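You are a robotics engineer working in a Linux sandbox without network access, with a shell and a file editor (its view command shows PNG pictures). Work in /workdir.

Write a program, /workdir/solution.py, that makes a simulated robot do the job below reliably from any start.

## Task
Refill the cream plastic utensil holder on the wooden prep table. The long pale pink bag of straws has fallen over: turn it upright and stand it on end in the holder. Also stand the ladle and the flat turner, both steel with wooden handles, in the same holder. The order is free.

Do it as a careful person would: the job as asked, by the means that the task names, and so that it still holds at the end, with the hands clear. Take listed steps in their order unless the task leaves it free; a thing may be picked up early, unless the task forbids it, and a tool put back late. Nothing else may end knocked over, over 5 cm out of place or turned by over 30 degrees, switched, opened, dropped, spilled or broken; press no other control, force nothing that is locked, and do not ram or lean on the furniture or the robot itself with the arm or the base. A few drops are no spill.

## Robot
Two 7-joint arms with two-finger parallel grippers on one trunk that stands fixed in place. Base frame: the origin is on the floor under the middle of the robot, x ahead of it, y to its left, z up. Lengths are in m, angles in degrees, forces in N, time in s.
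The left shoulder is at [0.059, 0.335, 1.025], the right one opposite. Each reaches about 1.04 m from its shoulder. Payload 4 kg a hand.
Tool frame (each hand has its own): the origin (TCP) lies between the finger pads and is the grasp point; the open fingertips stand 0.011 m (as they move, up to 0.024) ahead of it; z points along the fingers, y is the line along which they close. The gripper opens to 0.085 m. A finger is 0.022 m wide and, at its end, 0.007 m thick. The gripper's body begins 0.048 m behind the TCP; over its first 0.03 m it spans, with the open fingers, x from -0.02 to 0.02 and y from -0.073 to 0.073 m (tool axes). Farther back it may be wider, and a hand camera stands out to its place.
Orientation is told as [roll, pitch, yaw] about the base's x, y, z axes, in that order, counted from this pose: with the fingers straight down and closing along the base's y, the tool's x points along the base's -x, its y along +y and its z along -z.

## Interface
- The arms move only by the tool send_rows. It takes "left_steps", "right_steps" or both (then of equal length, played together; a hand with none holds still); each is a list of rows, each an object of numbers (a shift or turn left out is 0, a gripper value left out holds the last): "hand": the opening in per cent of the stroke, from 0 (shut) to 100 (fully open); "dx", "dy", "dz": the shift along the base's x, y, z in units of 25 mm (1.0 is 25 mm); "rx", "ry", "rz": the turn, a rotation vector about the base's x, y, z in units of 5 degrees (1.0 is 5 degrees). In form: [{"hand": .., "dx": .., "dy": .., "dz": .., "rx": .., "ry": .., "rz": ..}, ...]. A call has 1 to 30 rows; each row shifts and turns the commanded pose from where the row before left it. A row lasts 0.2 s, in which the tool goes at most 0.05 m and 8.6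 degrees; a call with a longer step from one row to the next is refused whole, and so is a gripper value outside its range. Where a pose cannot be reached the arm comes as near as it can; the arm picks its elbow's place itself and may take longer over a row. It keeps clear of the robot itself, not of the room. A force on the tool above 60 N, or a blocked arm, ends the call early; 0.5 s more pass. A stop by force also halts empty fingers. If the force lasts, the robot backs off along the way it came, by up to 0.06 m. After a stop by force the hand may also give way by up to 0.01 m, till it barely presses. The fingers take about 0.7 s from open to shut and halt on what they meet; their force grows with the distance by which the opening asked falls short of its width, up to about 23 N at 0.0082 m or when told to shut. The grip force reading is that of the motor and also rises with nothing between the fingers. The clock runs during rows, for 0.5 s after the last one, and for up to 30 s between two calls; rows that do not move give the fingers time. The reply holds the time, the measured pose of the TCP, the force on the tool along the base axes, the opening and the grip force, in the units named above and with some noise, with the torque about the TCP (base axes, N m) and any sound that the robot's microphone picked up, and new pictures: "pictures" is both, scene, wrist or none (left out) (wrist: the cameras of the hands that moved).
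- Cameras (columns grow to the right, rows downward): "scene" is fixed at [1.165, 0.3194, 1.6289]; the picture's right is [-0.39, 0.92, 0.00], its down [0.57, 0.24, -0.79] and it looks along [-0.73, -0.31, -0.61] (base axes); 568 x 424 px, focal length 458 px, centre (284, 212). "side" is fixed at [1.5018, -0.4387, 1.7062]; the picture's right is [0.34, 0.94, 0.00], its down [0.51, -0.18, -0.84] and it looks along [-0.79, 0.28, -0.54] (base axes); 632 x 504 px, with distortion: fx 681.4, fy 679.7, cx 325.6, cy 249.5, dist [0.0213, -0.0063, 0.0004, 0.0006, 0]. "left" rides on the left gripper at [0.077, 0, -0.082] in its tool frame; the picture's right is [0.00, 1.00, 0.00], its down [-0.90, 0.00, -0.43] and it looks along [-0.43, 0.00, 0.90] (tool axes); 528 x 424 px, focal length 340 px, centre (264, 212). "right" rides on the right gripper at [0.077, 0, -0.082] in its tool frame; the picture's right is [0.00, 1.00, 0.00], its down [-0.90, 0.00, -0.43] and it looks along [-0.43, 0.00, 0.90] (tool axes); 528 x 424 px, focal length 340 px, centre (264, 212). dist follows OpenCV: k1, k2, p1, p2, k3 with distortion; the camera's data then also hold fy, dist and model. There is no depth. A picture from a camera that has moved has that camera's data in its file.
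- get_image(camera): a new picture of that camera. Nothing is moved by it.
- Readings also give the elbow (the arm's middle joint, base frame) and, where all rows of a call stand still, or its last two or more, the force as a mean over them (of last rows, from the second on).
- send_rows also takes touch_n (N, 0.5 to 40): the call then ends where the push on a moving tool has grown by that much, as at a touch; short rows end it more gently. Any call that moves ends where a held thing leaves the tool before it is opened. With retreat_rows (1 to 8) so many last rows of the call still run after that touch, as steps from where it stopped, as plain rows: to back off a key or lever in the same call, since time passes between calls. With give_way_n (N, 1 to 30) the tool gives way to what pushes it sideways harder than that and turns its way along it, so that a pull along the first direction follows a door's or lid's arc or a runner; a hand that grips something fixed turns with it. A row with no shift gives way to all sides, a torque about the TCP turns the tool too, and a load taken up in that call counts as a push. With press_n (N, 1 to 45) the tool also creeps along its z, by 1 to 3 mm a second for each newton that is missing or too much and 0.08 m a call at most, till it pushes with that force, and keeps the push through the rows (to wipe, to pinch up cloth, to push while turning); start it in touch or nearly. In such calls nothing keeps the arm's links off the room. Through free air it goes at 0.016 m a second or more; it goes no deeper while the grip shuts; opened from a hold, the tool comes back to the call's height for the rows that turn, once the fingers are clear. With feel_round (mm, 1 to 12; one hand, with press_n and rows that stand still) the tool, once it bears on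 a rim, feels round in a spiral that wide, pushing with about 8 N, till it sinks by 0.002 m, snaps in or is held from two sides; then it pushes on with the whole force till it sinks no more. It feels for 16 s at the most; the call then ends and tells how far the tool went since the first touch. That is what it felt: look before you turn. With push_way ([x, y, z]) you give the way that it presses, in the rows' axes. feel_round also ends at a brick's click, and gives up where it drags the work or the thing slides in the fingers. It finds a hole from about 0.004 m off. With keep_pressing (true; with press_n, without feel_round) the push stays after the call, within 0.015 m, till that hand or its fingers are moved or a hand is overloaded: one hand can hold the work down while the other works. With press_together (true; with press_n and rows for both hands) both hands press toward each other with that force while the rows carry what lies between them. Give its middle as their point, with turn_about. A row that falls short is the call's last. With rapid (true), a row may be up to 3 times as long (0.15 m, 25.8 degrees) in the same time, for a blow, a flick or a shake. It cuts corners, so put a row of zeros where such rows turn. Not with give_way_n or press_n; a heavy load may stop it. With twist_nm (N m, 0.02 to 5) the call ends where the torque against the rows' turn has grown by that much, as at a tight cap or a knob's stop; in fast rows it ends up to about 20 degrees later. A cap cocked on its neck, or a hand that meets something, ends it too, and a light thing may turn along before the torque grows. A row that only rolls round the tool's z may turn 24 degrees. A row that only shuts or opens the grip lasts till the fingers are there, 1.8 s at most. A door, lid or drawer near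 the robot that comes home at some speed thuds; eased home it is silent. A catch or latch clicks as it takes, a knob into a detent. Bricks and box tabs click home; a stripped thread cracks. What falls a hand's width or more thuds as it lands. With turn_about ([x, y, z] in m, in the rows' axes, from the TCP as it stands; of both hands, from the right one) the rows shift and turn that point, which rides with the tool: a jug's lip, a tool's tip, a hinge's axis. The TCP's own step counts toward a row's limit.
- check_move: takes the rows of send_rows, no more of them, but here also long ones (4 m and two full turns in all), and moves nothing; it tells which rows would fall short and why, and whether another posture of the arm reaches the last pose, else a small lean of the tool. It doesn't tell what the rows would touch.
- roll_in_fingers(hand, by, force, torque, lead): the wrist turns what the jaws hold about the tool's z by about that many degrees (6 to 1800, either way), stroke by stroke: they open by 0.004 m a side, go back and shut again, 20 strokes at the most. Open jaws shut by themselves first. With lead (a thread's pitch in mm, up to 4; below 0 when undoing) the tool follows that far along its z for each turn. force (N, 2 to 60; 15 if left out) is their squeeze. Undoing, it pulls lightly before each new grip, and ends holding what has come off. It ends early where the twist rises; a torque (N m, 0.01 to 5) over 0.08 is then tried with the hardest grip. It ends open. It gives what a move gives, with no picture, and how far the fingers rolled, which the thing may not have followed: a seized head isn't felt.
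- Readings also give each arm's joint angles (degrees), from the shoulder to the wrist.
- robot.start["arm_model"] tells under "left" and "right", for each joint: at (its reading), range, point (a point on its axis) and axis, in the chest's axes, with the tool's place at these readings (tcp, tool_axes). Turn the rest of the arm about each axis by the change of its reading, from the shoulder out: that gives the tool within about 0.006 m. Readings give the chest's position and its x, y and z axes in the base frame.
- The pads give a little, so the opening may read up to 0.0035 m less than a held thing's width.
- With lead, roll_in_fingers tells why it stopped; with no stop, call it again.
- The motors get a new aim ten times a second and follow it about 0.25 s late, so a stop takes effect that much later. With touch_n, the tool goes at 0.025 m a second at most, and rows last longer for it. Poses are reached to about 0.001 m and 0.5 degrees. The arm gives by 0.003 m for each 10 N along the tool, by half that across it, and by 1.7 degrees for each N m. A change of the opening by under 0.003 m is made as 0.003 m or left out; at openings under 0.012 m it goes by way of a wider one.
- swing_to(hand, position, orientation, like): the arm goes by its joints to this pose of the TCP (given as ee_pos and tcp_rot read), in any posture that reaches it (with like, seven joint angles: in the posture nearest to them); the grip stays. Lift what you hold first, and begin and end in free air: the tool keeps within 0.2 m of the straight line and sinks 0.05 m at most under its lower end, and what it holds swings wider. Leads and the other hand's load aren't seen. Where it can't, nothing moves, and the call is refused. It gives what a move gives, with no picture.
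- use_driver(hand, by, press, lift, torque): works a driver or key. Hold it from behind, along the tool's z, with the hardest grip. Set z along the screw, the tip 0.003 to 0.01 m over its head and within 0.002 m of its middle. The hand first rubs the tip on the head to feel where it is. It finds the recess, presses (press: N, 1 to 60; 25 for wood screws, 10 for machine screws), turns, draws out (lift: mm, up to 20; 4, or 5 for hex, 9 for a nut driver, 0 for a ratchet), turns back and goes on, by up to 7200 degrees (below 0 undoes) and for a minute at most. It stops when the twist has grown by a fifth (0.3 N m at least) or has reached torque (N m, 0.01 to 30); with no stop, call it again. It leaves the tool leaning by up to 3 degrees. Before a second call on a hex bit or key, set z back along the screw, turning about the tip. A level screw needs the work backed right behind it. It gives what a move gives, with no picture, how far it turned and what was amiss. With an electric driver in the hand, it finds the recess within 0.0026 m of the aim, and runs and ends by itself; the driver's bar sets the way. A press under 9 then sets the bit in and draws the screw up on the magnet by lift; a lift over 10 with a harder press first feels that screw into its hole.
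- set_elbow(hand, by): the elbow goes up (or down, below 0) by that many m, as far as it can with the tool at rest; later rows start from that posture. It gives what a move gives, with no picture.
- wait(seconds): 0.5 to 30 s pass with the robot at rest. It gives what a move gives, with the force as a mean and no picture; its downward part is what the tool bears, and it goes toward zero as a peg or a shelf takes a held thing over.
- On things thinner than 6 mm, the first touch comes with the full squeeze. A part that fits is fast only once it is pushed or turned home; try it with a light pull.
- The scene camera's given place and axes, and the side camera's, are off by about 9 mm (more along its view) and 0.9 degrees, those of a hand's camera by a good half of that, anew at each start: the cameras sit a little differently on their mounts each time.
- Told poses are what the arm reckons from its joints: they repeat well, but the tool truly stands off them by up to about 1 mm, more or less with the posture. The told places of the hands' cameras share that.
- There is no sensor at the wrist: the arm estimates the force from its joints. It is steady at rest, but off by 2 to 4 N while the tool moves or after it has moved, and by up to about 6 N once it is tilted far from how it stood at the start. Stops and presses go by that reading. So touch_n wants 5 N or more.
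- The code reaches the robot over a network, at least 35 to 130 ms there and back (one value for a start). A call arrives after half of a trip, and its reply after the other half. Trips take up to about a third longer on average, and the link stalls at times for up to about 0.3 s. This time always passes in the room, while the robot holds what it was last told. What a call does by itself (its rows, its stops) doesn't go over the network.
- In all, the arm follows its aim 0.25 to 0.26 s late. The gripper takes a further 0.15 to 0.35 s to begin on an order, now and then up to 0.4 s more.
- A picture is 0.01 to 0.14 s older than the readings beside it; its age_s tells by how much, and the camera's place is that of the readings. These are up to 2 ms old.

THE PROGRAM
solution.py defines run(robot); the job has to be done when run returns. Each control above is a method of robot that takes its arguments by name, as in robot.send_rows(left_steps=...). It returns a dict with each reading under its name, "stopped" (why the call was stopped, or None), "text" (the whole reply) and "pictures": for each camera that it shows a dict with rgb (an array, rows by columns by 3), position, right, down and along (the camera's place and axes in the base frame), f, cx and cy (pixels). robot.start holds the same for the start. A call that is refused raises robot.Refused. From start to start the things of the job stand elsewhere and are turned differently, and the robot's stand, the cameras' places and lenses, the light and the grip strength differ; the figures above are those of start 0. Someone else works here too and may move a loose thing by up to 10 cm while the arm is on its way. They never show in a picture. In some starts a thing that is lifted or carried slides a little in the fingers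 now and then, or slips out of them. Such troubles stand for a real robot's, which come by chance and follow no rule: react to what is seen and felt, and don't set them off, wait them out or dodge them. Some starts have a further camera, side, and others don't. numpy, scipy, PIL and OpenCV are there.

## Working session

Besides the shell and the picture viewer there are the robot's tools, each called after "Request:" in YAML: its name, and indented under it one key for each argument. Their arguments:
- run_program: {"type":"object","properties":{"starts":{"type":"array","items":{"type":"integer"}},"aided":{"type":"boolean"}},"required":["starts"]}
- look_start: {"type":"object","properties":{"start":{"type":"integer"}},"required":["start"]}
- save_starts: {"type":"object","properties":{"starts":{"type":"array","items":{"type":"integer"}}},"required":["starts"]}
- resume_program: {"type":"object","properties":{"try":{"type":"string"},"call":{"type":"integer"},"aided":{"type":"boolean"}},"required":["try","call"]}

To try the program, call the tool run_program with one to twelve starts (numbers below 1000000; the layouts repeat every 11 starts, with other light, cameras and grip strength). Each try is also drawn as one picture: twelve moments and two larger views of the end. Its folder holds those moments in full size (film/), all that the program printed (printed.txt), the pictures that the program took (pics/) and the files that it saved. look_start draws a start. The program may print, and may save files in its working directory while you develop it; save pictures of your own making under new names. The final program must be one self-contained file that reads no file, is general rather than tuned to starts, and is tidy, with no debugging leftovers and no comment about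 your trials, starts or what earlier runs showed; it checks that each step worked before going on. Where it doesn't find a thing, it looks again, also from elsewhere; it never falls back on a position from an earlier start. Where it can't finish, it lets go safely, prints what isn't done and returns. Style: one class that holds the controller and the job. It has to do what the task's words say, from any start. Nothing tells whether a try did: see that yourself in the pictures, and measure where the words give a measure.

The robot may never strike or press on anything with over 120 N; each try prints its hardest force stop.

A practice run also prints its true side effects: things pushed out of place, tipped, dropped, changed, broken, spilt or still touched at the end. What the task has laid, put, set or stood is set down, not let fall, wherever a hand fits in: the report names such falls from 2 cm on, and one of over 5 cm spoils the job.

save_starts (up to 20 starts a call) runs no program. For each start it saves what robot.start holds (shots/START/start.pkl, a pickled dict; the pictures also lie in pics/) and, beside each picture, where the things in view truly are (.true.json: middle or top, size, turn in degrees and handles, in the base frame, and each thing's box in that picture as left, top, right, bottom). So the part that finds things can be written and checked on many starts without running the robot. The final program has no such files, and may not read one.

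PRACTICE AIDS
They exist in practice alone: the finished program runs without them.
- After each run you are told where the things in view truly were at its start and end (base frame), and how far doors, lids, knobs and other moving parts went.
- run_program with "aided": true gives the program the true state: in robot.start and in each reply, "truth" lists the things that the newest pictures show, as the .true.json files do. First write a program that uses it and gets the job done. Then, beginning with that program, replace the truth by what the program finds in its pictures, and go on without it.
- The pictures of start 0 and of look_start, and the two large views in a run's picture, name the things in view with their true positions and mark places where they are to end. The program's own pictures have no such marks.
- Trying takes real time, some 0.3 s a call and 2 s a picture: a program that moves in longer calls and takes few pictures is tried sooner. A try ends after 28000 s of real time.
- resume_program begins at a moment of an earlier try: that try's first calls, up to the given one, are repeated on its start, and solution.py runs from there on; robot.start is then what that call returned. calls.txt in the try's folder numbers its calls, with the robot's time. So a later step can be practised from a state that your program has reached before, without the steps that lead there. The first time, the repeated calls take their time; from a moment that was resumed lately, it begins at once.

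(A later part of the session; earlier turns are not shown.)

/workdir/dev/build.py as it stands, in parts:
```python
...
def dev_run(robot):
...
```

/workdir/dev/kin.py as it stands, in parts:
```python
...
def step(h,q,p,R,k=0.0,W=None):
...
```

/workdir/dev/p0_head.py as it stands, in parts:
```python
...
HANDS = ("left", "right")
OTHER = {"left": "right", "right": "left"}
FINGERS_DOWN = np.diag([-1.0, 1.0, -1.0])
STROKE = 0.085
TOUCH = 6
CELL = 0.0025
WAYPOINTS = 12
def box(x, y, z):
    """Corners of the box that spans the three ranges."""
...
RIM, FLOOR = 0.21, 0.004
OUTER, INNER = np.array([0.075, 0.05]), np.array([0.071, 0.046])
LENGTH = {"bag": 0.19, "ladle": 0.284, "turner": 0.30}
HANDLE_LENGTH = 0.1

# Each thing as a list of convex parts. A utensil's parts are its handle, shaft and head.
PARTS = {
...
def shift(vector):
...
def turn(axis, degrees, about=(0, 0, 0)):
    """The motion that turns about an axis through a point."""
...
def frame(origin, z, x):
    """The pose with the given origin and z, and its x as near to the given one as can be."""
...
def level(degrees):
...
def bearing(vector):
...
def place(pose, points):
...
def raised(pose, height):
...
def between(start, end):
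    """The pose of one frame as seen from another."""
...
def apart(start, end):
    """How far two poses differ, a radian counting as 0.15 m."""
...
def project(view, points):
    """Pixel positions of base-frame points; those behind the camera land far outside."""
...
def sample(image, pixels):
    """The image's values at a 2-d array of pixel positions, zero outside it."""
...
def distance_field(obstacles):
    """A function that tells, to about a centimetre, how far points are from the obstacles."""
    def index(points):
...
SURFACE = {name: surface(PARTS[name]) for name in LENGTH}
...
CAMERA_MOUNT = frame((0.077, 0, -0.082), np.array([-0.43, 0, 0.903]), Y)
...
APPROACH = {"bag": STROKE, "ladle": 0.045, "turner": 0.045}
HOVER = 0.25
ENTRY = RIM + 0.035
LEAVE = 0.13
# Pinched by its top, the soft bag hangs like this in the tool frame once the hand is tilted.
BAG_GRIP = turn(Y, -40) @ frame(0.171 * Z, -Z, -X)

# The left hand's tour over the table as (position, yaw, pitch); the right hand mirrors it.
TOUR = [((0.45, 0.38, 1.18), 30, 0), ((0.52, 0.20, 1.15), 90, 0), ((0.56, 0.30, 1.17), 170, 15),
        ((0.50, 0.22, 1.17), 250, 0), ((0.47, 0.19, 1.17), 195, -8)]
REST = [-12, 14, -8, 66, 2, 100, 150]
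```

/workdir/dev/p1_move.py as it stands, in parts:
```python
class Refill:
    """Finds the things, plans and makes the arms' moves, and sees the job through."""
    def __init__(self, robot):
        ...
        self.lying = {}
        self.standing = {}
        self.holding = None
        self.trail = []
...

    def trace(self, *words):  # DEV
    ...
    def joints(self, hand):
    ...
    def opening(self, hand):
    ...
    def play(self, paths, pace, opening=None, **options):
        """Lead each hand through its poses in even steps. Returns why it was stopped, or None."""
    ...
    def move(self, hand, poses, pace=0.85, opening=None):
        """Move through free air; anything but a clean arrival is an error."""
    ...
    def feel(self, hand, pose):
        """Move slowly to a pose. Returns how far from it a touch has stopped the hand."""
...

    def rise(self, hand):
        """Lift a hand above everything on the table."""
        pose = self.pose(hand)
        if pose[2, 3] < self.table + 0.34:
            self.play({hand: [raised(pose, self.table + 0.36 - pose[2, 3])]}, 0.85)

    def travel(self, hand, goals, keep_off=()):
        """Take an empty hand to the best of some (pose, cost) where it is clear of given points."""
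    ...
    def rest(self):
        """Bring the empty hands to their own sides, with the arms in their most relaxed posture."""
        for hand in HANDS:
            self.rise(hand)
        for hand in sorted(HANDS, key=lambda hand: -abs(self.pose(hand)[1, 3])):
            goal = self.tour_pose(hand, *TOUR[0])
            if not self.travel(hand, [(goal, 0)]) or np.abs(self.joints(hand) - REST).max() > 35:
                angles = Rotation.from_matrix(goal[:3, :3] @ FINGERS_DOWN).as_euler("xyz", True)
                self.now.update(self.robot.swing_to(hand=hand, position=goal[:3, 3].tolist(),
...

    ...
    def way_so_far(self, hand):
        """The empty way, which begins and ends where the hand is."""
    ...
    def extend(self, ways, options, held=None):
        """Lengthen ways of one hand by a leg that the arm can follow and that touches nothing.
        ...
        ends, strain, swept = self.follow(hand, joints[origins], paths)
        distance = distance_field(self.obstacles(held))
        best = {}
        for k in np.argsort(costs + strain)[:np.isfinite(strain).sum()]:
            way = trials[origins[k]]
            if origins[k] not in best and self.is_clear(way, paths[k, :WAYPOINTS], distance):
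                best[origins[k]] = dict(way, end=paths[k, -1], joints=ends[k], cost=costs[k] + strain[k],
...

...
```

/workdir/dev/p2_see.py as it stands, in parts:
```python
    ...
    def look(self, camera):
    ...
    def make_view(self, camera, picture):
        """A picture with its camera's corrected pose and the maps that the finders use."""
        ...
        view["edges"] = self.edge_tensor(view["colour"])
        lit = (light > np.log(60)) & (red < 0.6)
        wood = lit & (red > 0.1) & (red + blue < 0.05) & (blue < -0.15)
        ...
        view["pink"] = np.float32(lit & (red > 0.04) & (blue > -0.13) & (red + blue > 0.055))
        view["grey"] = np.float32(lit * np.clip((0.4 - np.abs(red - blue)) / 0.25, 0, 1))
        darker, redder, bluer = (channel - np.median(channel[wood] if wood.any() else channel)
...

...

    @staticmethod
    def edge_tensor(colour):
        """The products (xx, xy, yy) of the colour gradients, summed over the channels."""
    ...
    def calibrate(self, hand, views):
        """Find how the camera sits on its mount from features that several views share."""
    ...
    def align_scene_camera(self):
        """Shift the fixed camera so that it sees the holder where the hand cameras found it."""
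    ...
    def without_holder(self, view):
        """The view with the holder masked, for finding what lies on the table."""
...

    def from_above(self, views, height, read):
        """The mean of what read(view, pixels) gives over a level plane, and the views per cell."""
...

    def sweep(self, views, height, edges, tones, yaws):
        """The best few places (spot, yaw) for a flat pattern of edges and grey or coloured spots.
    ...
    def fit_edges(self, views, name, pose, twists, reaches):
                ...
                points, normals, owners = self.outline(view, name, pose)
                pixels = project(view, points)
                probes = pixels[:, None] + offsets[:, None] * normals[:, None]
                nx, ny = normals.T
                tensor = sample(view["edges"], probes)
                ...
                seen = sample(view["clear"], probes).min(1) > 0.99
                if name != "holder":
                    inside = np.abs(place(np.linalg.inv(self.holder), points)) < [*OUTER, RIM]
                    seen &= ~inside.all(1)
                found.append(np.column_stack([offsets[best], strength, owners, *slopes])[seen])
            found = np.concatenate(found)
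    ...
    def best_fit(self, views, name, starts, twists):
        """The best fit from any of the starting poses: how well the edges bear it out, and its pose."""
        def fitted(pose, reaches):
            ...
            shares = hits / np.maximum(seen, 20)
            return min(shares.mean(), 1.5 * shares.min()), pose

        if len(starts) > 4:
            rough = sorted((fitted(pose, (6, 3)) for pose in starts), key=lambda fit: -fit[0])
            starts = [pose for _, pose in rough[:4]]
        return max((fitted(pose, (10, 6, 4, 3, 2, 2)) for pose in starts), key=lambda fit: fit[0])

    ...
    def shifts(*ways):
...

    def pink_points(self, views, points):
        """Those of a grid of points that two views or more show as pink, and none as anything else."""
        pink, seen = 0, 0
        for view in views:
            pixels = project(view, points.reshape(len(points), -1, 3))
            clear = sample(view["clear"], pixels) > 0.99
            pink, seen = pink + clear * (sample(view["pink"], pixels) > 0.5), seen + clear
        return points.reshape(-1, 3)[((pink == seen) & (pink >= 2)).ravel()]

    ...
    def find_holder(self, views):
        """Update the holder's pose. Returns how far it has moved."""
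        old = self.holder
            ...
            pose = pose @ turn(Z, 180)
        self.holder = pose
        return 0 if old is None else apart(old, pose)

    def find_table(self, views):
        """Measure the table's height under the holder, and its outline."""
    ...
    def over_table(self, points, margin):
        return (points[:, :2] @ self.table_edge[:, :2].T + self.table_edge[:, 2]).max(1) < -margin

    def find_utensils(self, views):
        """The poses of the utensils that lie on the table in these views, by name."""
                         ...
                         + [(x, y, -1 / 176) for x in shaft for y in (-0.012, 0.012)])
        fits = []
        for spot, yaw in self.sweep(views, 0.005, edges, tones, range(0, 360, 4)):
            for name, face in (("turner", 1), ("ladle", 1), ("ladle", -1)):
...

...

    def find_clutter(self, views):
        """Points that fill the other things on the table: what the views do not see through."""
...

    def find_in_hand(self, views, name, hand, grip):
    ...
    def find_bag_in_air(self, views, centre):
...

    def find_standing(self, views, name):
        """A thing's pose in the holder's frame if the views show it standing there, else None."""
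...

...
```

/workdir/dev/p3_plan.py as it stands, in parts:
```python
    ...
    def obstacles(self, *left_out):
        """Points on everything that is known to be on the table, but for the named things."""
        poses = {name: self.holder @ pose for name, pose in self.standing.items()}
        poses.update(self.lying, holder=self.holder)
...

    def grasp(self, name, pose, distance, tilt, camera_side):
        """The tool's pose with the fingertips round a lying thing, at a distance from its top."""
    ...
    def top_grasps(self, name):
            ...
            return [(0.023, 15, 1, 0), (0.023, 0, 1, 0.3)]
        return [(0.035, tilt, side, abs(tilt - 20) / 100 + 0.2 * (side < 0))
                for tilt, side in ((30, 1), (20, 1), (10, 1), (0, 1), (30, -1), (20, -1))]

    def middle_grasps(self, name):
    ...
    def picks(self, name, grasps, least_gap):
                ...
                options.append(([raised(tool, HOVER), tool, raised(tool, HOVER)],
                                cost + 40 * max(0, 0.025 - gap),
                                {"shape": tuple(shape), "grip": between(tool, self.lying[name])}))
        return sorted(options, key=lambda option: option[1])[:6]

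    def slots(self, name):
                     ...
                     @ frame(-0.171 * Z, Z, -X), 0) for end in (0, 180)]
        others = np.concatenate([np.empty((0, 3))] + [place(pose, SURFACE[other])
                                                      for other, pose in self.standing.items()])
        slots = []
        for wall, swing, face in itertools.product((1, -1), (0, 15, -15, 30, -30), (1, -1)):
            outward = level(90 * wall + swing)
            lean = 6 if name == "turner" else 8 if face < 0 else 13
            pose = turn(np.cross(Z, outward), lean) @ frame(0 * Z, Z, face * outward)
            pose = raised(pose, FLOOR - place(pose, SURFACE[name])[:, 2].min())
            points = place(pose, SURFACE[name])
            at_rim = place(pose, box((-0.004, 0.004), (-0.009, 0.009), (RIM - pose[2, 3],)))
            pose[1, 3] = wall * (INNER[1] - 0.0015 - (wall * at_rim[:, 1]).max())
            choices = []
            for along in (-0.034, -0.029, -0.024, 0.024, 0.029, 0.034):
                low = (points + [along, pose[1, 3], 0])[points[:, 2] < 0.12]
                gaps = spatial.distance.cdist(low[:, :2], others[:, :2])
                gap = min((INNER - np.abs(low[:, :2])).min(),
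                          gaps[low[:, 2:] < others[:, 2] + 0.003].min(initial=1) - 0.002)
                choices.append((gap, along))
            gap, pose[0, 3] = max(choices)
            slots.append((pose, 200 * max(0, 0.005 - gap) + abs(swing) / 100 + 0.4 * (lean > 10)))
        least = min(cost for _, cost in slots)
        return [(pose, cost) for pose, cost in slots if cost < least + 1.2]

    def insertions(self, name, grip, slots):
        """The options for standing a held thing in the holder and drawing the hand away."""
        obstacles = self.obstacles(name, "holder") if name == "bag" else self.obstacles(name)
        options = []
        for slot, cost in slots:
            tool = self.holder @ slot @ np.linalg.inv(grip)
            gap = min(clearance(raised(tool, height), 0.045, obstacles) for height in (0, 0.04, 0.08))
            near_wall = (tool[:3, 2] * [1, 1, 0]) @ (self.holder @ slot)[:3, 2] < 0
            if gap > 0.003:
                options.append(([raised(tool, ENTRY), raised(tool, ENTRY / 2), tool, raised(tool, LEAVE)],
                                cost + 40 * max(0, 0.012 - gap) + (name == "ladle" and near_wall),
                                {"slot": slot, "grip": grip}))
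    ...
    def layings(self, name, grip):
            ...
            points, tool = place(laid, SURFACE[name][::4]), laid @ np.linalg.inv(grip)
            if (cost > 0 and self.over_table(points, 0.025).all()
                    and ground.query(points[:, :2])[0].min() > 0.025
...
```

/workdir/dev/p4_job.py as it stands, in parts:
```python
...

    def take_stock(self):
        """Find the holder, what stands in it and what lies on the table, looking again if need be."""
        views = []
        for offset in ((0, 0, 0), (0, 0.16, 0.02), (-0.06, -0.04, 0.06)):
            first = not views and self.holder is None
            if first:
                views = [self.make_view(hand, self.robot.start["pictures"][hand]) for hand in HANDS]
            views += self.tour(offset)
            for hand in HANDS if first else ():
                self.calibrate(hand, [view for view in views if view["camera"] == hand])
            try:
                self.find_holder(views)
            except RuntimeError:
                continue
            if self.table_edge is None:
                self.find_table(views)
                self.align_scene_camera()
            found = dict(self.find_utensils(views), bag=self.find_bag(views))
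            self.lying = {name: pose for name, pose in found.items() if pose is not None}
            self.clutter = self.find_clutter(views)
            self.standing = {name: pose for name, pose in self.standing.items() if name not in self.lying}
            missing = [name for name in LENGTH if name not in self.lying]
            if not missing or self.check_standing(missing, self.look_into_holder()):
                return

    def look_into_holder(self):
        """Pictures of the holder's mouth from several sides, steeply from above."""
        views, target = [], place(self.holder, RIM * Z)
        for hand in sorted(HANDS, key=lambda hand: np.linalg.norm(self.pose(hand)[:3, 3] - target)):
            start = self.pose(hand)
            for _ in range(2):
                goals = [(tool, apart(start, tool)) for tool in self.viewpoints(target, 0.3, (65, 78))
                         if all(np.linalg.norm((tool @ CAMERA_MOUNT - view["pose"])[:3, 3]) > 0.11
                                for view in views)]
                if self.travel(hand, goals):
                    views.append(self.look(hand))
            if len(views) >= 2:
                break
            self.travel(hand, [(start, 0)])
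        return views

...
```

```bash
cd /workdir/dev; mkdir -p v1; cp p?_*.py v1/
python3 - <<'E'
def sub(f,*pairs):
    s=open(f).read()
    for a,b in pairs:
        assert s.count(a)==1,(f,s.count(a),a[:70])
        s=s.replace(a,b)
    open(f,'w').write(s)
def cut(f,a,b,new):
    s=open(f).read(); i=s.index(a); j=s.index(b,i) if b else len(s)
    open(f,'w').write(s[:i]+new+s[j:])

sub('p0_head.py',
("""        self.standing = {}
""","""        self.inside = {}
        self.straws = np.empty((0, 3))
        self.standing = set()
        self.grasps_tried = []
        self.blocked = []
"""),
("HANDLE_LENGTH = 0.1\n","HANDLE_LENGTH = 0.1\nUTENSILS = (\"ladle\", \"turner\")\n"),
)
sub('p1_move.py',
('''    def rise(self, hand):
        """Lift a hand above everything on the table."""
        pose = self.pose(hand)
        if pose[2, 3] < self.table + 0.34:
            self.play({hand: [raised(pose, self.table + 0.36 - pose[2, 3])]}, 0.85)
''','''    def rise(self, hand, height):
        """Lift a hand straight up if it is not yet that high over the table."""
        lack = self.table + height - self.pose(hand)[2, 3]
        if lack > 0.02:
            self.play({hand: [raised(self.pose(hand), lack)]}, 0.85)
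'''),
("            self.rise(hand)\n","            self.rise(hand, 0.36)\n"),
("""            if not self.travel(hand, [(goal, 0)]) or np.abs(self.joints(hand) - REST).max() > 35:
""","""            arrived = self.travel(hand, [(goal, 0)])
            if not arrived or np.abs(self.joints(hand) - REST).max() > 35:
                self.rise(hand, 0.36 if arrived else 0.46)
"""),
("""        distance = distance_field(self.obstacles(held))
""","""        distance = distance_field(self.obstacles(held))
        if held:
            middles = np.array([trials[i]["grip"] @ [0, 0, LENGTH[held] / 2, 1] for i in origins])
            costs += self.harm_of_drop(np.einsum("nkij,nj->nki", paths[:, :WAYPOINTS], middles))
"""),
("""    @staticmethod
    def is_clear(""",'''    def harm_of_drop(self, routes):
        """For each route of a held thing: a cost for passing beyond the table or over clutter."""
        spots = routes[..., :2].reshape(-1, 2)
        over_clutter = spatial.cKDTree(self.clutter[:, :2]).query(spots)[0] < 0.05
        harm = 1.5 * ~self.over_table(spots, 0.03) + 0.7 * over_clutter
        return harm.reshape(len(routes), -1).mean(1)

    @staticmethod
    def is_clear('''),
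)
cut('p2_see.py',"        lit = (light > np.log(60))","        view[\"grey\"]",'''        lit, blown = (light > np.log(60)) & (red < 0.6), logs[..., 0] > np.log(256)
        wood = lit & ((red > 0.1) | blown) & (red + blue < 0.05) & (blue < -0.15)
        tint = np.median(red[wood & ~blown]) - 0.22 if (wood & ~blown).mean() > 0.01 else 0
        pink = lit & (red - tint > 0.04) & (blue > -0.13) & (red - tint + blue > 0.06)
        view["wood"], view["pink"] = np.float32(wood), np.float32(pink)
        view["pale"] = np.float32(pink | (blown & lit & (blue > -0.05)))
''')
sub('p2_see.py',
("""                if name != "holder":
                    inside = np.abs(place(np.linalg.inv(self.holder), points)) < [*OUTER, RIM]
                    seen &= ~inside.all(1)
""","""                if name != "holder":
                    seen &= self.in_sight(view, points)
"""),
("""    def from_above(self""",'''    def in_sight(self, view, points):
        """Which points are either outside the holder or seen through its mouth."""
        local = place(np.linalg.inv(self.holder), points)
        sight = between(self.holder, view["pose"])[:3, 3] - local
        mouth = local + sight * (RIM - local[..., 2:]) / sight[..., 2:].clip(1e-3)
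        return ((np.abs(local) > [*OUTER, RIM]).any(-1)
                | (np.abs(mouth[..., :2]) < INNER - 0.002).all(-1))

    def from_above(self'''),
("            return min(shares.mean(), 1.5 * shares.min()), pose\n","            return min(shares.mean(), 1.5 * shares.min(), hits.sum() / 40), pose\n"),
("""            rough = sorted((fitted(pose, (6, 3)) for pose in starts), key=lambda fit: -fit[0])
            starts = [pose for _, pose in rough[:4]]
""","""            rough = sorted((fitted(pose, (8, 4, 2)) for pose in starts), key=lambda fit: -fit[0])
            starts = [pose for _, pose in rough[:6]]
"""),
("""    def pink_points(self""",'''    def free_twists(self, pose):
        """All the ways in which a utensil can move."""
        return self.shifts(X, Y, Z) + [(0 * Z, axis, place(pose, 0.2 * Z)) for axis in pose.T[:3, :3]]

    def pink_points(self'''),
("""            pixels = project(view, points.reshape(len(points), -1, 3))
            clear = sample(view["clear"], pixels) > 0.99
""","""            pixels = project(view, points)
            clear = (sample(view["clear"], pixels) > 0.99) & self.in_sight(view, points)
"""),
("""        pink, seen = 0, 0
""","""        points, pink, seen = points.reshape(len(points), -1, 3), 0, 0
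"""),
("return points.reshape(-1, 3)[((pink == seen) & (pink >= 2)).ravel()]","return points[(pink == seen) & (pink >= 2)]"),
('''        self.holder = pose
        return 0 if old is None else apart(old, pose)
''','''        moved = 0 if old is None else apart(old, pose)
        if len(views) > 2 or moved > 0.01:
            self.holder = pose
        return moved
'''),
('"""Update the holder\'s pose. Returns how far it has moved."""','"""Update the holder\'s pose and tell how far it has moved; few views only tell big moves."""'),
)
cut('p2_see.py',"        fits = []\n        for spot, yaw in self.sweep(views, 0.005","    def find_clutter",'''        fits, found = [], {}
        for height in (0.005, 0.017, 0.03):
            spots = self.sweep(views, height, edges, tones, range(0, 360, 4))
            for (spot, yaw), (name, face) in itertools.product(spots, LYING_FACES):
                pose = frame(spot + (height - 0.001) * Z, level(yaw), face * Z)
                pose = pose @ shift((HANDLE_LENGTH - LENGTH[name]) * Z)
                if face < 0:
                    pose = pose @ turn(Y, 4.8, LENGTH[name] * Z)
                flat = self.best_fit(views, name, [pose], self.flat_twists)
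                if height < 0.01:
                    fits.append((*flat, name))
                if 0.15 < flat[0] < 0.8:
                    support, pose = self.best_fit(views, name, [flat[1]], self.free_twists)
                    fits.append((support - 0.08, pose, name))
            found = {}
            for support, pose, name in sorted(fits, key=lambda fit: -fit[0]):
                taken = any(np.linalg.norm(place(pose, 0.24 * Z) - place(other, 0.24 * Z)) < 0.025
                            and pose[:3, 2] @ other[:3, 2] > 0.98 for other in found.values())
                if name not in found and not taken: self.trace(name, height, support, pose[2, 0], place(pose, LENGTH[name] / 2 * Z), bearing(-pose[:3, 2]), pose[2, 2]) if support > 0.4 else 0  # DEV
                if support > 0.55 and name not in found and not taken:
                    found[name] = pose
            if all(name in found or name in self.inside for name in UTENSILS):
                break
        return found

    def find_bag(self, views, guess=None):
        """The pose of the bag lying on the table, or None. Its empty, paler end is the top.

        With a guess of its pose, a view of its upper part is enough.
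        """
        def read(view, pixels):
            pale = sample(view["pale"], pixels)
            depth = sample(view["colour"], pixels)[..., 1:].sum(2).clip(0)
            return np.dstack([pale, pale * (0.03 + depth)])

        maps = self.from_above([self.without_holder(view) for view in views], 0.018, read)[0]
        on_table = self.over_table(self.cells, 0)
        mask = ndimage.binary_closing((maps[..., 0] > 0.5) & on_table)
        labels = ndimage.label(ndimage.binary_opening(mask, iterations=2))[0]
        for label in np.argsort(-np.bincount(labels.ravel())[1:])[:5] + 1:
            spots = self.cells[labels == label] + (self.table + 0.015) * Z
            along = np.linalg.svd(spots - spots.mean(0), full_matrices=False)[2][0]
            run = spots @ along
            low, high = np.percentile(run, [0.5, 99.5])
            fuller = np.average(run, weights=maps[labels == label][:, 1]) - (low + high) / 2
            length, width = high - low, len(spots) * CELL ** 2 / (high - low)
            if (0.13 if guess is None else 0.09) < length < 0.25 and 0.025 < width < 0.08:
                if (-fuller if guess is None else along @ guess[:3, 2]) < 0:
                    along, run, high = -along, -run, -low
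                top = spots[run > high - 0.04].mean(0)
                top += (high + 0.012 - top @ along) * along
                self.trace("bag", np.ptp(run), width, fuller, top - 0.095 * along, bearing(along))  # DEV
                return frame(top - LENGTH["bag"] * along, along, Z)
        return None

''')
sub('p2_see.py',("return (points[:, :2] @ self.table_edge[:, :2].T + self.table_edge[:, 2]).max(1) < -margin","return (points[..., :2] @ self.table_edge[:, :2].T + self.table_edge[:, 2]).max(-1) < -margin"))
sub('p0_head.py',("UTENSILS = (\"ladle\", \"turner\")\n","UTENSILS = (\"ladle\", \"turner\")\nLYING_FACES = ((\"turner\", 1), (\"ladle\", 1), (\"ladle\", -1))\n"))
cut('p2_see.py',"    def find_standing(",None,'''    def find_bag_inside(self, views):
        """Whether the views show the bag in the holder; notes the room that it takes there."""
        room = np.mgrid[-0.068:0.07:0.004, -0.044:0.046:0.004, 0.01:0.2:0.01].transpose(1, 2, 3, 0)
        points = place(np.linalg.inv(self.holder), self.pink_points(views, place(self.holder, room)))
        self.trace("bag in holder", len(points), (points[:, 2] > 0.1).sum(), *([points.mean(0), np.percentile(points[:, 0], [2, 98])] if len(points) else []))  # DEV
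        if (points[:, 2] > 0.1).sum() < 60:
            return False
        points = points[np.argsort(-points[:, 2])]
        self.straws = points[np.unique(np.rint(points[:, :2] / 0.004), axis=0, return_index=True)[1]]
        return True

    def find_utensil_inside(self, views, name):
        """Whether the views show a utensil standing in the holder; notes its pose there."""
        fits = [(0, None)]
        if name in self.inside:
            fits.append(self.best_fit(views, name, [self.holder @ self.inside[name]], self.free_twists))
        if fits[-1][0] < 0.6:
            rim = SURFACE["holder"][SURFACE["holder"][:, 2] > RIM - 0.001][::2] * [0.88, 0.82, 1]
            feet = box((-0.035, 0.035), (-0.018, 0.018), (FLOOR,))
            starts = [self.holder @ frame(foot, spot - foot, -spot * [0.4, 1, 0])
                      for spot, foot in itertools.product(rim, feet)]
            starts = [pose for pose in starts if self.is_free(name, pose)]
            fits.append(self.best_fit(views, name, starts, self.free_twists))
        support, pose = max(fits, key=lambda fit: fit[0])
        self.trace(name, "in holder", support, between(self.holder, pose)[:3, 3], between(self.holder, pose)[:3, 2])  # DEV
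        if support < 0.45 or not self.is_free(name, pose):
            return False
        self.inside[name] = between(self.holder, pose)
        return True

    def is_free(self, name, pose):
        """Whether a pose is in the holder, and its handle another than those known to be there."""
        local = between(self.holder, pose)
        others = [known for other, known in self.inside.items() if other != name]
        return ((np.abs(local[:3, 3]) < [*OUTER + 0.015, 0.06]).all()
                and all(np.linalg.norm(place(known - local, 0.25 * Z)) > 0.012 for known in others))
''')

cut('p3_plan.py',"        poses = {name: self.holder @ pose","    def grasp(",'''        poses = {name: self.holder @ pose for name, pose in self.inside.items()}
        poses.update(self.lying, holder=self.holder)
        return np.concatenate([self.clutter] + [place(pose, SURFACE[name]) for name, pose in poses.items()
                                                if name not in left_out and pose is not None])

''')
sub('p3_plan.py',
("abs(tilt - 20) / 100 + 0.2 * (side < 0))","(tilt - 10) ** 2 / 1000 + 0.2 * (side < 0))"),
("((30, 1), (20, 1), (10, 1), (0, 1), (30, -1), (20, -1))","((30, 1), (20, 1), (10, 1), (0, 1), (30, -1), (20, -1), (10, -1))"),
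("                                cost + 40 * max(0, 0.025 - gap),\n","                                cost + 40 * max(0, 0.025 - gap)\n                                + 0.2 * self.grasps_tried.count((name, *shape)),\n"),
("key=lambda option: option[1])[:6]","key=lambda option: option[1])[:7]"),
("""                options.append(([raised(tool, ENTRY), raised(tool, ENTRY / 2), tool, raised(tool, LEAVE)],
""","""                high = tool @ BAG_ENTRY if name == "bag" else tool
                options.append(([raised(high, ENTRY), raised(high, ENTRY / 2), tool, raised(tool, LEAVE)],
"""),
("""            if (cost > 0 and self.over_table""","""            if (cost > 0.5 * tried and self.over_table"""),
("""        options = []
        for cost, x, y, yaw in sorted(changes):""","""        options, tried = [], sum(grasp[0] == name for grasp in self.grasps_tried)
        for cost, x, y, yaw in sorted(changes):"""),
)
sub('p0_head.py',("BAG_GRIP = turn(Y, -40) @ frame(0.171 * Z, -Z, -X)\n","""BAG_GRIP = turn(Y, -40) @ frame(0.171 * Z, -Z, -X)

# While the bag's foot enters the holder, the hand is tilted further and keeps off the end wall.
BAG_ENTRY = shift([-0.025, 0, -0.017]) @ turn(Y, 12)
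"""))
cut('p3_plan.py',"        others = np.concatenate([np.empty((0, 3))]","    def insertions(",'''        slots = []
        for wall, swing, face in itertools.product((1, -1), (0, 15, -15, 30, -30), (1, -1)):
            outward = level(90 * wall + swing)
            lean = 5 if name == "turner" else 7 if face < 0 else 13
            choices = []
            for along in (-0.034, -0.029, -0.024, -0.012, 0, 0.012, 0.024, 0.029, 0.034):
                to_corner = turn(Y, 120 * along if name == "ladle" else 0, 0.034 * Z)
                pose = to_corner @ turn(np.cross(Z, outward), lean) @ frame(0 * Z, Z, face * outward)
                pose = shift([along, 0, FLOOR - place(pose, SURFACE[name])[:, 2].min()]) @ pose
                at_rim = place(pose, box((-0.004, 0.004), (-0.009, 0.009), (RIM - pose[2, 3],)))
                pose[1, 3] += wall * (INNER[1] - 0.0015 - (wall * at_rim[:, 1]).max())
                choices.append((pose, self.crowding(name, pose) + abs(swing) / 100 + 0.4 * (lean > 10)))
            slots.append(min(choices, key=lambda slot: slot[1]))
        least = min(cost for _, cost in slots)
        return [(pose, cost) for pose, cost in slots if cost < least + 1.2]

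    def crowding(self, name, slot):
        """A cost for what a utensil would graze on its way straight down into a slot."""
        points = place(slot, SURFACE[name])
        points = points[points[:, 2] < 0.12]
        cost = 200 * max(0, 0.005 - (INNER - np.abs(points[:, :2])).min())
        cost += 1.5 * sum(np.linalg.norm(foot - slot[:3, 3]) < 0.015 for foot in self.blocked)
        others = [place(pose, SURFACE[other]) for other, pose in self.inside.items()]
        for weight, obstacle in zip((3, 1.5, 1.5), (self.straws, *others)):
            gaps = spatial.distance.cdist(points[:, :2], obstacle[:, :2])
            gaps = np.where(points[:, 2:] < obstacle[:, 2] + 0.003, gaps, 1).min(1, initial=1)
            nearness = (1 - gaps / 0.008).clip(0)
            cost += weight * (0.3 * nearness.max() + 3 * nearness.mean())
        return cost - 3 * abs(slot[0, 3])

''')

cut('p4_job.py',"    def take_stock(",None,'''    def take_stock(self):
        """Find the holder, what stands in it and what lies on the table, looking again if need be."""
        views = []
        for offset in ((0, 0, 0), (0, 0.16, 0.02), (-0.06, -0.04, 0.06)):
            first = not views and self.holder is None
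            if first:
                views = [self.make_view(hand, self.robot.start["pictures"][hand]) for hand in HANDS]
            views += self.tour(offset)
            for hand in HANDS if first else ():
                self.calibrate(hand, [view for view in views if view["camera"] == hand])
            try:
                self.find_holder(views)
            except RuntimeError:
                continue
            if self.table_edge is None:
                self.find_table(views)
                self.align_scene_camera()
            found = dict(self.find_utensils(views), bag=self.find_bag(views))
            self.lying = {name: pose for name, pose in found.items() if pose is not None}
            self.clutter = self.find_clutter(views)
            self.inside = {name: pose for name, pose in self.inside.items() if name not in self.lying}
            self.standing = set()
            if len(self.lying) == len(LENGTH) or self.check_holder([]):
                return

    def look_into_holder(self):
        """Pictures of the holder's mouth from several sides, steeply from above."""
        views, target = [], place(self.holder, RIM * Z)
        for hand in sorted(HANDS, key=lambda hand: np.linalg.norm(self.pose(hand)[:3, 3] - target)):
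            start = self.pose(hand)
            for _ in range(3):
                goals = [(tool, apart(start, tool) + (tool @ CAMERA_MOUNT)[2, 2] * 3)
                         for tool in self.viewpoints(target, 0.3, (62, 74, 84))
                         if all(np.linalg.norm((tool @ CAMERA_MOUNT - view["pose"])[:3, 3]) > 0.085
                                for view in views)]
                if self.travel(hand, goals):
                    views.append(self.look(hand))
            if len(views) >= 2:
                break
            self.travel(hand, [(start, 0)])
        return views

    def check_holder(self, side_views):
        """Note what is seen standing in the holder. Is it all that does not lie on the table?"""
        views = self.look_into_holder()
        self.find_holder(views + side_views)
        names = sorted(set(LENGTH) - set(self.lying), key=lambda name: (name not in self.inside, name))
        self.standing = {name for name in names if (
            self.find_bag_inside(views) if name == "bag"
            else self.find_utensil_inside(views + side_views, name))}
        return len(self.standing) == len(names)

    def look_again(self, name, hand):
        """Update the pose of a thing under the hand. Returns how far its top has moved."""
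        view, old = self.look(hand), self.lying[name]
        if name == "bag":
            pose = self.find_bag([view], old)
        else:
            support, pose = self.best_fit([self.without_holder(view)], name, [old], self.flat_twists)
            self.trace("again", name, support, apart(old, pose))  # DEV
            pose = pose if support > 0.45 else None
        top = shift((LENGTH[name] - 0.03) * Z)
        if pose is None or apart(old @ top, pose @ top) > 0.025:
            raise RuntimeError(f"the {name} is no longer where it was")
        return pose

    def shut(self, hand):
        """Shut the fingers; on soft film they may need a fresh bite to press hard."""
        self.grip(hand, 0)
        for _ in range(3):
            if self.opening(hand) < 0.008 and self.now[hand + "_grasp_force"] < 14:
                self.grip(hand, 0.008)
                self.grip(hand, 0)

    def pick(self, name, way, opening=0):
        """Take a lying thing up and carry it to the end of the way's first two legs."""
        hand, (distance, *_) = way["hand"], way["shape"]
        self.grasps_tried.append((name, *way["shape"]))
        self.move(hand, way["legs"][0][:WAYPOINTS], opening=STROKE)
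        for height in (0.12, 0.045):
            self.lying[name] = self.look_again(name, hand)
            tool = self.grasp(name, self.lying[name], *way["shape"])
            self.move(hand, [raised(tool, height)], opening=APPROACH[name])
        self.look_again(name, hand)
        if self.find_holder([self.look(OTHER[hand])]) > 0.02:
            raise RuntimeError("the holder has been moved")
        if self.feel(hand, tool) > 0.005:
            raise RuntimeError(f"the fingers met something over the {name}")
        self.holding, self.trail = (name, hand), []
        if opening:
            self.grip(hand, opening)
        else:
            self.shut(hand)
        self.look(hand)  # DEV
        least, most = ((EMPTY, 0.03) if name == "bag" else
                       (0.014, 0.022) if distance < HANDLE_LENGTH else (0.004, 0.012))
        if not least < self.opening(hand) < most:
            raise RuntimeError(f"the fingers did not close on the {name}")
        self.move(hand, [raised(tool, HOVER)], 0.6)
        self.move(hand, way["legs"][1][:WAYPOINTS], 0.7)

    def line_up(self, name, hand, grip):
        """Bring a held thing over the best place in the holder that is within reach."""
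        slots = self.slots(name)
        way = self.choose(self.extend([self.way_so_far(hand)],
                                      lambda _: self.insertions(name, grip, slots), name))
        if way is None:
            raise RuntimeError(f"the {name} cannot be brought over the holder")
        self.move(hand, way["legs"][0][:WAYPOINTS], 0.6)
        return way

    def aim(self, name, way):
        """See how the thing hangs over the holder, and line it up until the way fits that."""
        hand = way["hand"]
        for _ in range(4):
            self.now.update(self.robot.wait(seconds=0.8))
            views = [self.look(camera) for camera in (OTHER[hand], hand)]
            self.find_holder(views)
            grip = BAG_GRIP if name == "bag" else self.find_in_hand(views[:1], name, hand, way["grip"])
            if grip is None or self.opening(hand) < EMPTY:
                raise RuntimeError(f"the {name} is not seen in the hand")
            for poses, _, notes in self.insertions(name, grip, [(way["slot"], 0)]):
                if apart(self.pose(hand), poses[0]) < 0.02:
                    return dict(way, **notes, poses=poses)
            way = self.line_up(name, hand, grip)
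        raise RuntimeError(f"the {name} cannot be lined up with the holder")

    def bag_points(self, hand):
        """Points in the part of the held bag that is not inside the holder."""
        views = [self.look(camera) for camera in (OTHER[hand], "scene")]
        return self.find_bag_in_air(views, self.pose(hand)[:3, 3])

    def lower_bag(self, way):
        """Let the bag down into the holder and let go of it.

        Below the rim the fingers' linkage would wedge between the long walls, so they part only a
        little until it is out.
        """
        hand, (entry, _, goal, _) = way["hand"], way["poses"]
        points = self.bag_points(hand) - self.pose(hand)[:3, 3]
        foot = points[points[:, 2] < -0.125] * [1, 1, 0]
        self.trace("hang", len(points), len(foot), foot.mean(0) @ np.c_[level(bearing(goal[:3, 2])), goal[:3, 1]] if len(foot) else None, np.percentile(points[:, 2], 1) if len(points) else None)  # DEV
        if len(foot) < 100 or np.linalg.norm(foot.mean(0)) > 0.06:
            raise RuntimeError("the bag does not hang straight from the hand")
        entry = shift(-0.9 * foot.mean(0)) @ entry
        self.move(hand, [entry, raised(entry, -0.08), raised(goal, 0.045)], 0.3)
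        outside = np.abs(place(np.linalg.inv(self.holder), self.bag_points(hand)))
        outside = (outside[:, :2] > OUTER + 0.005).any(1)
        self.trace("outside", len(outside), outside.sum())  # DEV
        if outside.sum() > 60 or self.feel(hand, goal) > 0.02:
            raise RuntimeError("the bag did not go into the holder")
        self.holding = None
        self.grip(hand, 0.0125)
        self.move(hand, [raised(goal, 0.02)], 0.15)
        self.grip(hand, 0.03)
        self.move(hand, [raised(goal, 0.05)], 0.2)

    def lower_utensil(self, name, way):
        """Let a utensil down until its head bears on the holder's floor, and let go of it.

        Where something is in the way, it goes back up and tries another place.
        """
        for _ in range(4):
            hand, (entry, _, goal, _) = way["hand"], way["poses"]
            self.move(hand, [entry], 0.3)
            short = self.feel(hand, raised(goal, -0.015)) - 0.015
            if self.opening(hand) < EMPTY:
                raise RuntimeError(f"the {name} has left the hand")
            if short < 0.035 and self.find_holder([self.look(OTHER[hand])]) < 0.02:
                self.holding = None
                self.inside[name] = way["slot"]
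                self.grip(hand, APPROACH[name])
                self.move(hand, [raised(self.pose(hand), 0.07)], 0.3)
                return
            self.blocked.append(way["slot"][:3, 3])
            self.play({hand: [entry]}, 0.4)
            way = self.aim(name, self.line_up(name, hand, way["grip"]))
        raise RuntimeError("something is in the way in the holder")

    def put_in(self, name):
        """One try at standing a thing in the holder, or at making it ready to be taken."""
        self.rest()
        slots = self.slots(name)
        way = self.plan(name, self.picks(name, self.top_grasps(name), 0.012), lambda way: self.insertions(
            name, BAG_GRIP if name == "bag" else way["grip"], slots))
        if way is None:
            self.lay_aside(name)
            return
        hand = way["hand"]
        self.pick(name, way)
        way = self.aim(name, way)
        if name == "bag":
            self.lower_bag(way)
        else:
            self.lower_utensil(name, way)
        del self.lying[name]
        self.move(hand, [raised(self.pose(hand), LEAVE - 0.06)], opening=STROKE)
        self.check_holder([self.look(OTHER[hand])])
        if name not in self.standing:
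            raise RuntimeError(f"the {name} is not seen in the holder")

    def lay_aside(self, name):
        """Lay a thing down where there is room to take it by its top."""
        way = self.plan(name, self.picks(name, self.middle_grasps(name), 0),
                        lambda way: self.layings(name, way["grip"]))
        if way is None:
            raise RuntimeError(f"there is no way to take the {name}")
        hand, (_, down, up) = way["hand"], way["poses"]
        self.pick(name, way, 0.02 if name == "bag" else 0)
        self.move(hand, [raised(down, 0.05)], 0.6)
        self.feel(hand, down)
        self.holding = None
        self.grip(hand, APPROACH[name])
        self.move(hand, [up])
        self.lying[name] = way["laid"]

    def let_go(self):
        """After trouble: lay what is still in the hand back where it came from."""
        if self.holding:
            (name, hand), self.holding = self.holding, None
            if self.trail and self.opening(hand) > EMPTY:
                self.play({hand: [*self.trail[:0:-1], raised(self.trail[0], 0.1)]}, 0.6)
            if self.trail and self.opening(hand) > EMPTY:
                self.feel(hand, self.trail[0])
            self.grip(hand, APPROACH[name])

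    def attempt(self, step, *arguments):
        """Run a step of the job. Returns whether it went well; if not, says why."""
        try:
            step(*arguments)
        except (RuntimeError, self.robot.Refused) as trouble:
            print(f"Trouble: {trouble}")
            return False
        return True

    def work(self):
        tries = dict.fromkeys(LENGTH, 0)
        self.attempt(self.take_stock)
        while todo := [name for name in LENGTH if name in self.lying and tries[name] < 10]:
            if todo[0] in SKIP: tries[todo[0]] = 99; continue  # DEV
            tries[todo[0]] += 1
            self.trace("==", todo[0], "real", __import__("time").time() - self.began)  # DEV
            if not self.attempt(self.put_in, todo[0]):
                self.attempt(self.let_go)
                self.attempt(self.take_stock)
        self.attempt(self.rest)
        undone = [name for name in LENGTH if name not in self.standing]
        print("Not seen standing in the holder: " + ", ".join(undone) if undone
              else "All three stand in the holder.")


def run(robot):
    return dev_run(robot)  # DEV
    Refill(robot).work()
''')
sub('p0_head.py',("STROKE = 0.085\n","STROKE, EMPTY = 0.085, 0.0008\n"))
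sub('p4_job.py',('"""Update the pose of a thing under the hand. Returns how far its top has moved."""','"""The pose of a thing under the hand, which has to be about where it was."""'))
E
cat fake.py; cat tplan.py; cat tp.sh
```

```text
"""Offline helpers: load the dev build, a kinematic fake robot, truth poses."""
import pickle, json, sys, time, glob
sys.path.insert(0,'/workdir/dev'); import build
exec(build.source('dev'))
class Refused(Exception): pass
class Fake:
    Refused=Refused
    def __init__(self,s):
        self.start=pickle.load(open(f'/workdir/shots/{s}/start.pkl','rb')); self.calls=0; self.checks=0
    def _go(self,hand,rows):
        j=self.job; pose=j.pose(hand); path=[]; op=j.opening(hand)
        for r in rows:
            new=shift(pose[:3,3]+0.025*np.array([r.get(k,0) for k in ('dx','dy','dz')]))
            new[:3,:3]=Rotation.from_rotvec(np.radians(5)*np.array([r.get(k,0.) for k in ('rx','ry','rz')])).as_matrix()@pose[:3,:3]
            path.append(new); pose=new
            if 'hand' in r: op=r['hand']/100*STROKE
        q,room,_=j.follow(hand,j.joints(hand)[None],np.array(path)[None])
        return q[0],(-1 if np.linalg.norm(_[0,5::6]-np.array(path)[:,:3,3],axis=1).max()>0.003 else 1),pose,op
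    def check_move(self,**k):
        self.checks+=1
        (key,rows),=k.items()
        assert len(rows)<=30
        return {'text':'fall short' if self._go(key[:-6],rows)[1]<0 else 'ok'}
    def state(self,hand,q):
        T=self.job.chain(hand,q[None])[2]; p=T[:,:3,3]; R=T[:,:3,:3]
        return {hand+'_ee_pos':p[0],hand+'_tcp_rot':Rotation.from_matrix(R[0]@FINGERS_DOWN).as_euler('xyz',True),hand+'_joint angles':q}
    def send_rows(self,**k):
        out={'stopped':None}
        for hand in HANDS:
            if hand+'_steps' in k:
                rows=k[hand+'_steps']; assert len(rows)<=30
                for r in rows:
                    assert np.linalg.norm([r.get(a,0) for a in ('dx','dy','dz')])<=2.0001 and np.linalg.norm([r.get(a,0) for a in ('rx','ry','rz')])<=1.72,r
                q,room,pose,op=self._go(hand,rows)
                if room<0: print('   ROOM<0',hand,q.round())
                if op==0: op=0.002 if self.job.cur=='bag' else 0.018
                out.update(self.state(hand,q)); out[hand+'_opening']=op
        out['clock']=self.job.now['clock']+0.2*len(rows)+0.7
        return out
    def swing_to(self,hand,position,orientation,like):
        g=shift(position); g[:3,:3]=Rotation.from_euler('xyz',orientation,degrees=True).as_matrix()@FINGERS_DOWN
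        q=self.job.follow(hand,np.array([like],float),np.array([[g,g,g]]))[0][0]
        return dict(self.state(hand,q),clock=self.job.now['clock']+np.abs(q-self.job.joints(hand)).max()/20)
def truth(s):
    T={}
    for f in sorted(glob.glob(f'/workdir/shots/{s}/pics/*.true.json')):
        for t in json.load(open(f))['things']: T[t['name']]=t
    return T
def true_poses(T):
    P={}
    h=T['utensil holder']; P['holder']=frame(np.r_[h['centre'][:2],0.78],Z,level(h['yaw']))
    for n in ('ladle','turner'):
        t=T[n]; a=-level(t['yaw']); P[n]=frame(np.r_[t['centre'][:2],0.784]-LENGTH[n]/2*a,a,Z)
    t=T['straw bag']; a=level(t['yaw']-90); P['bag']=frame(np.r_[t['centre'][:2],0.795]-0.095*a,a,Z)
    return P
def true_clutter(T):
    bag=np.array(T['straw bag']['centre']); c=bag-0.175*level(T['straw bag']['yaw']-90)
    g=np.mgrid[-.065:.065:0.01,-.065:.065:0.01,.79:.99:0.02].reshape(3,-1).T; g=g[np.hypot(g[:,0],g[:,1])<.064]+[c[0],c[1],0]
    m=np.mgrid[.68:.8:0.01,-.36:-.14:0.01,.79:.88:0.02].reshape(3,-1).T
    b=np.mgrid[.68:.8:0.01,-.08:.55:0.01,.79:.82:0.02].reshape(3,-1).T
    return np.r_[g,m,b]
def make(s,verbose=False):
    r=Fake(s); j=Refill(r); r.job=j
    if not verbose: j.trace=lambda *a:None
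    return j
from fake import *
import traceback
def setup(s,verbose):
    j=make(s,verbose); T=truth(s); P=true_poses(T)
    j.holder=P.pop('holder'); j.lying=P; j.clutter=true_clutter(T)
    edge=j.holder[0,3]-0.09 if 0 else 0.40
    j.table_edge=spatial.ConvexHull(np.array([[edge,-.7],[edge,.7],[1.2,.7],[1.2,-.7]])).equations
    j.look=lambda c:None; j.look_again=lambda n,h:0; j.find_holder=lambda v:0
    j.find_in_hand=lambda v,n,h,g:g; j.bag_offset=lambda h,v:0*Z; j.find_bag_in_air=lambda v,c:np.empty((0,3))
    j.check_standing=lambda n,v:True
    def look_in():
        j.make_view=None
        j.look=lambda h:{'pose':j.pose(h)@CAMERA_MOUNT}
        v=Refill.look_into_holder(j); j.look=lambda c:None
        if len(v)<2: print('   only',len(v),'views into the holder')
        return v
    j.look_into_holder=look_in
    choose=j.choose; why=[]
    for fn in ('post_watcher','in_reach'):
        def wrap(f,fn):
            def g(*a):
                r=f(*a)
                if not r and sys._getframe(1).f_code.co_name=='choose': why.append(fn[3])
                return r
            return g
        setattr(j,fn,wrap(getattr(j,fn),fn))
    def ch(ways):
        name=j.cur
        why.clear(); w=choose(ways)
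        print('  ',name,len(ways),{k:why.count(k) for k in why} or '',None if w is None else (w['hand'],round(float(w['cost']),2),w.get('shape'),'head',round(bearing(w['end'][:3,2])),'tilt',round(np.degrees(np.arccos(-w['end'][2,2]))),(w['slot'][:3,3] if 'slot' in w else place(w['laid'],LENGTH[name]/2*Z)-place(j.lying[name],LENGTH[name]/2*Z)).round(3).tolist(),w['slot'][:3,2].round(2).tolist() if 'slot' in w else round(bearing(w['laid'][:3,2])-bearing(j.lying[name][:3,2]))))
        if w and 'slot' in w: print('        watch',j.pose(OTHER[w['hand']])[:3,3].round(2),j.pose(OTHER[w['hand']])[:3,2].round(1),round(abs(np.cross(Z,j.pose(OTHER[w['hand']])[:3,1])@w['end'][:3,1]),2))
        return w
    j.choose=ch
    return j
def job(j):
    j.rest()
    for position,yaw,pitch in TOUR[1:]: j.play({h:[j.tour_pose(h,position,yaw,pitch)] for h in HANDS},0.9)
    for n in LENGTH:
        j.cur=n
        for k in range(3):
            if n in j.lying:
                try: j.put_in(n)
                except RuntimeError as e: print('   TROUBLE',n,e); j.holding=None; j.rest(); break
    j.rest()
if __name__=='__main__':
    for s in map(int,sys.argv[1:]):
        t=time.process_time(); print('start',s); j=setup(s,len(sys.argv)==2); job(j)
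        print('   clock',round(j.now['clock']),'cpu',round(time.process_time()-t,1),'checks',j.robot.checks,list(j.standing))
python3 tplan.py 0 1 2 3 4 5 > /tmp/a.txt 2>&1 & python3 tplan.py 6 7 8 9 10 > /tmp/b.txt 2>&1; wait; cat /tmp/a.txt /tmp/b.txt | tr -d "',"Traceback (most recent call last):
  File "<stdin>", line 11, in <module>
  File "<stdin>", line 4, in sub
AssertionError: ('p0_head.py', 0, '        self.standing = {}\n')
```

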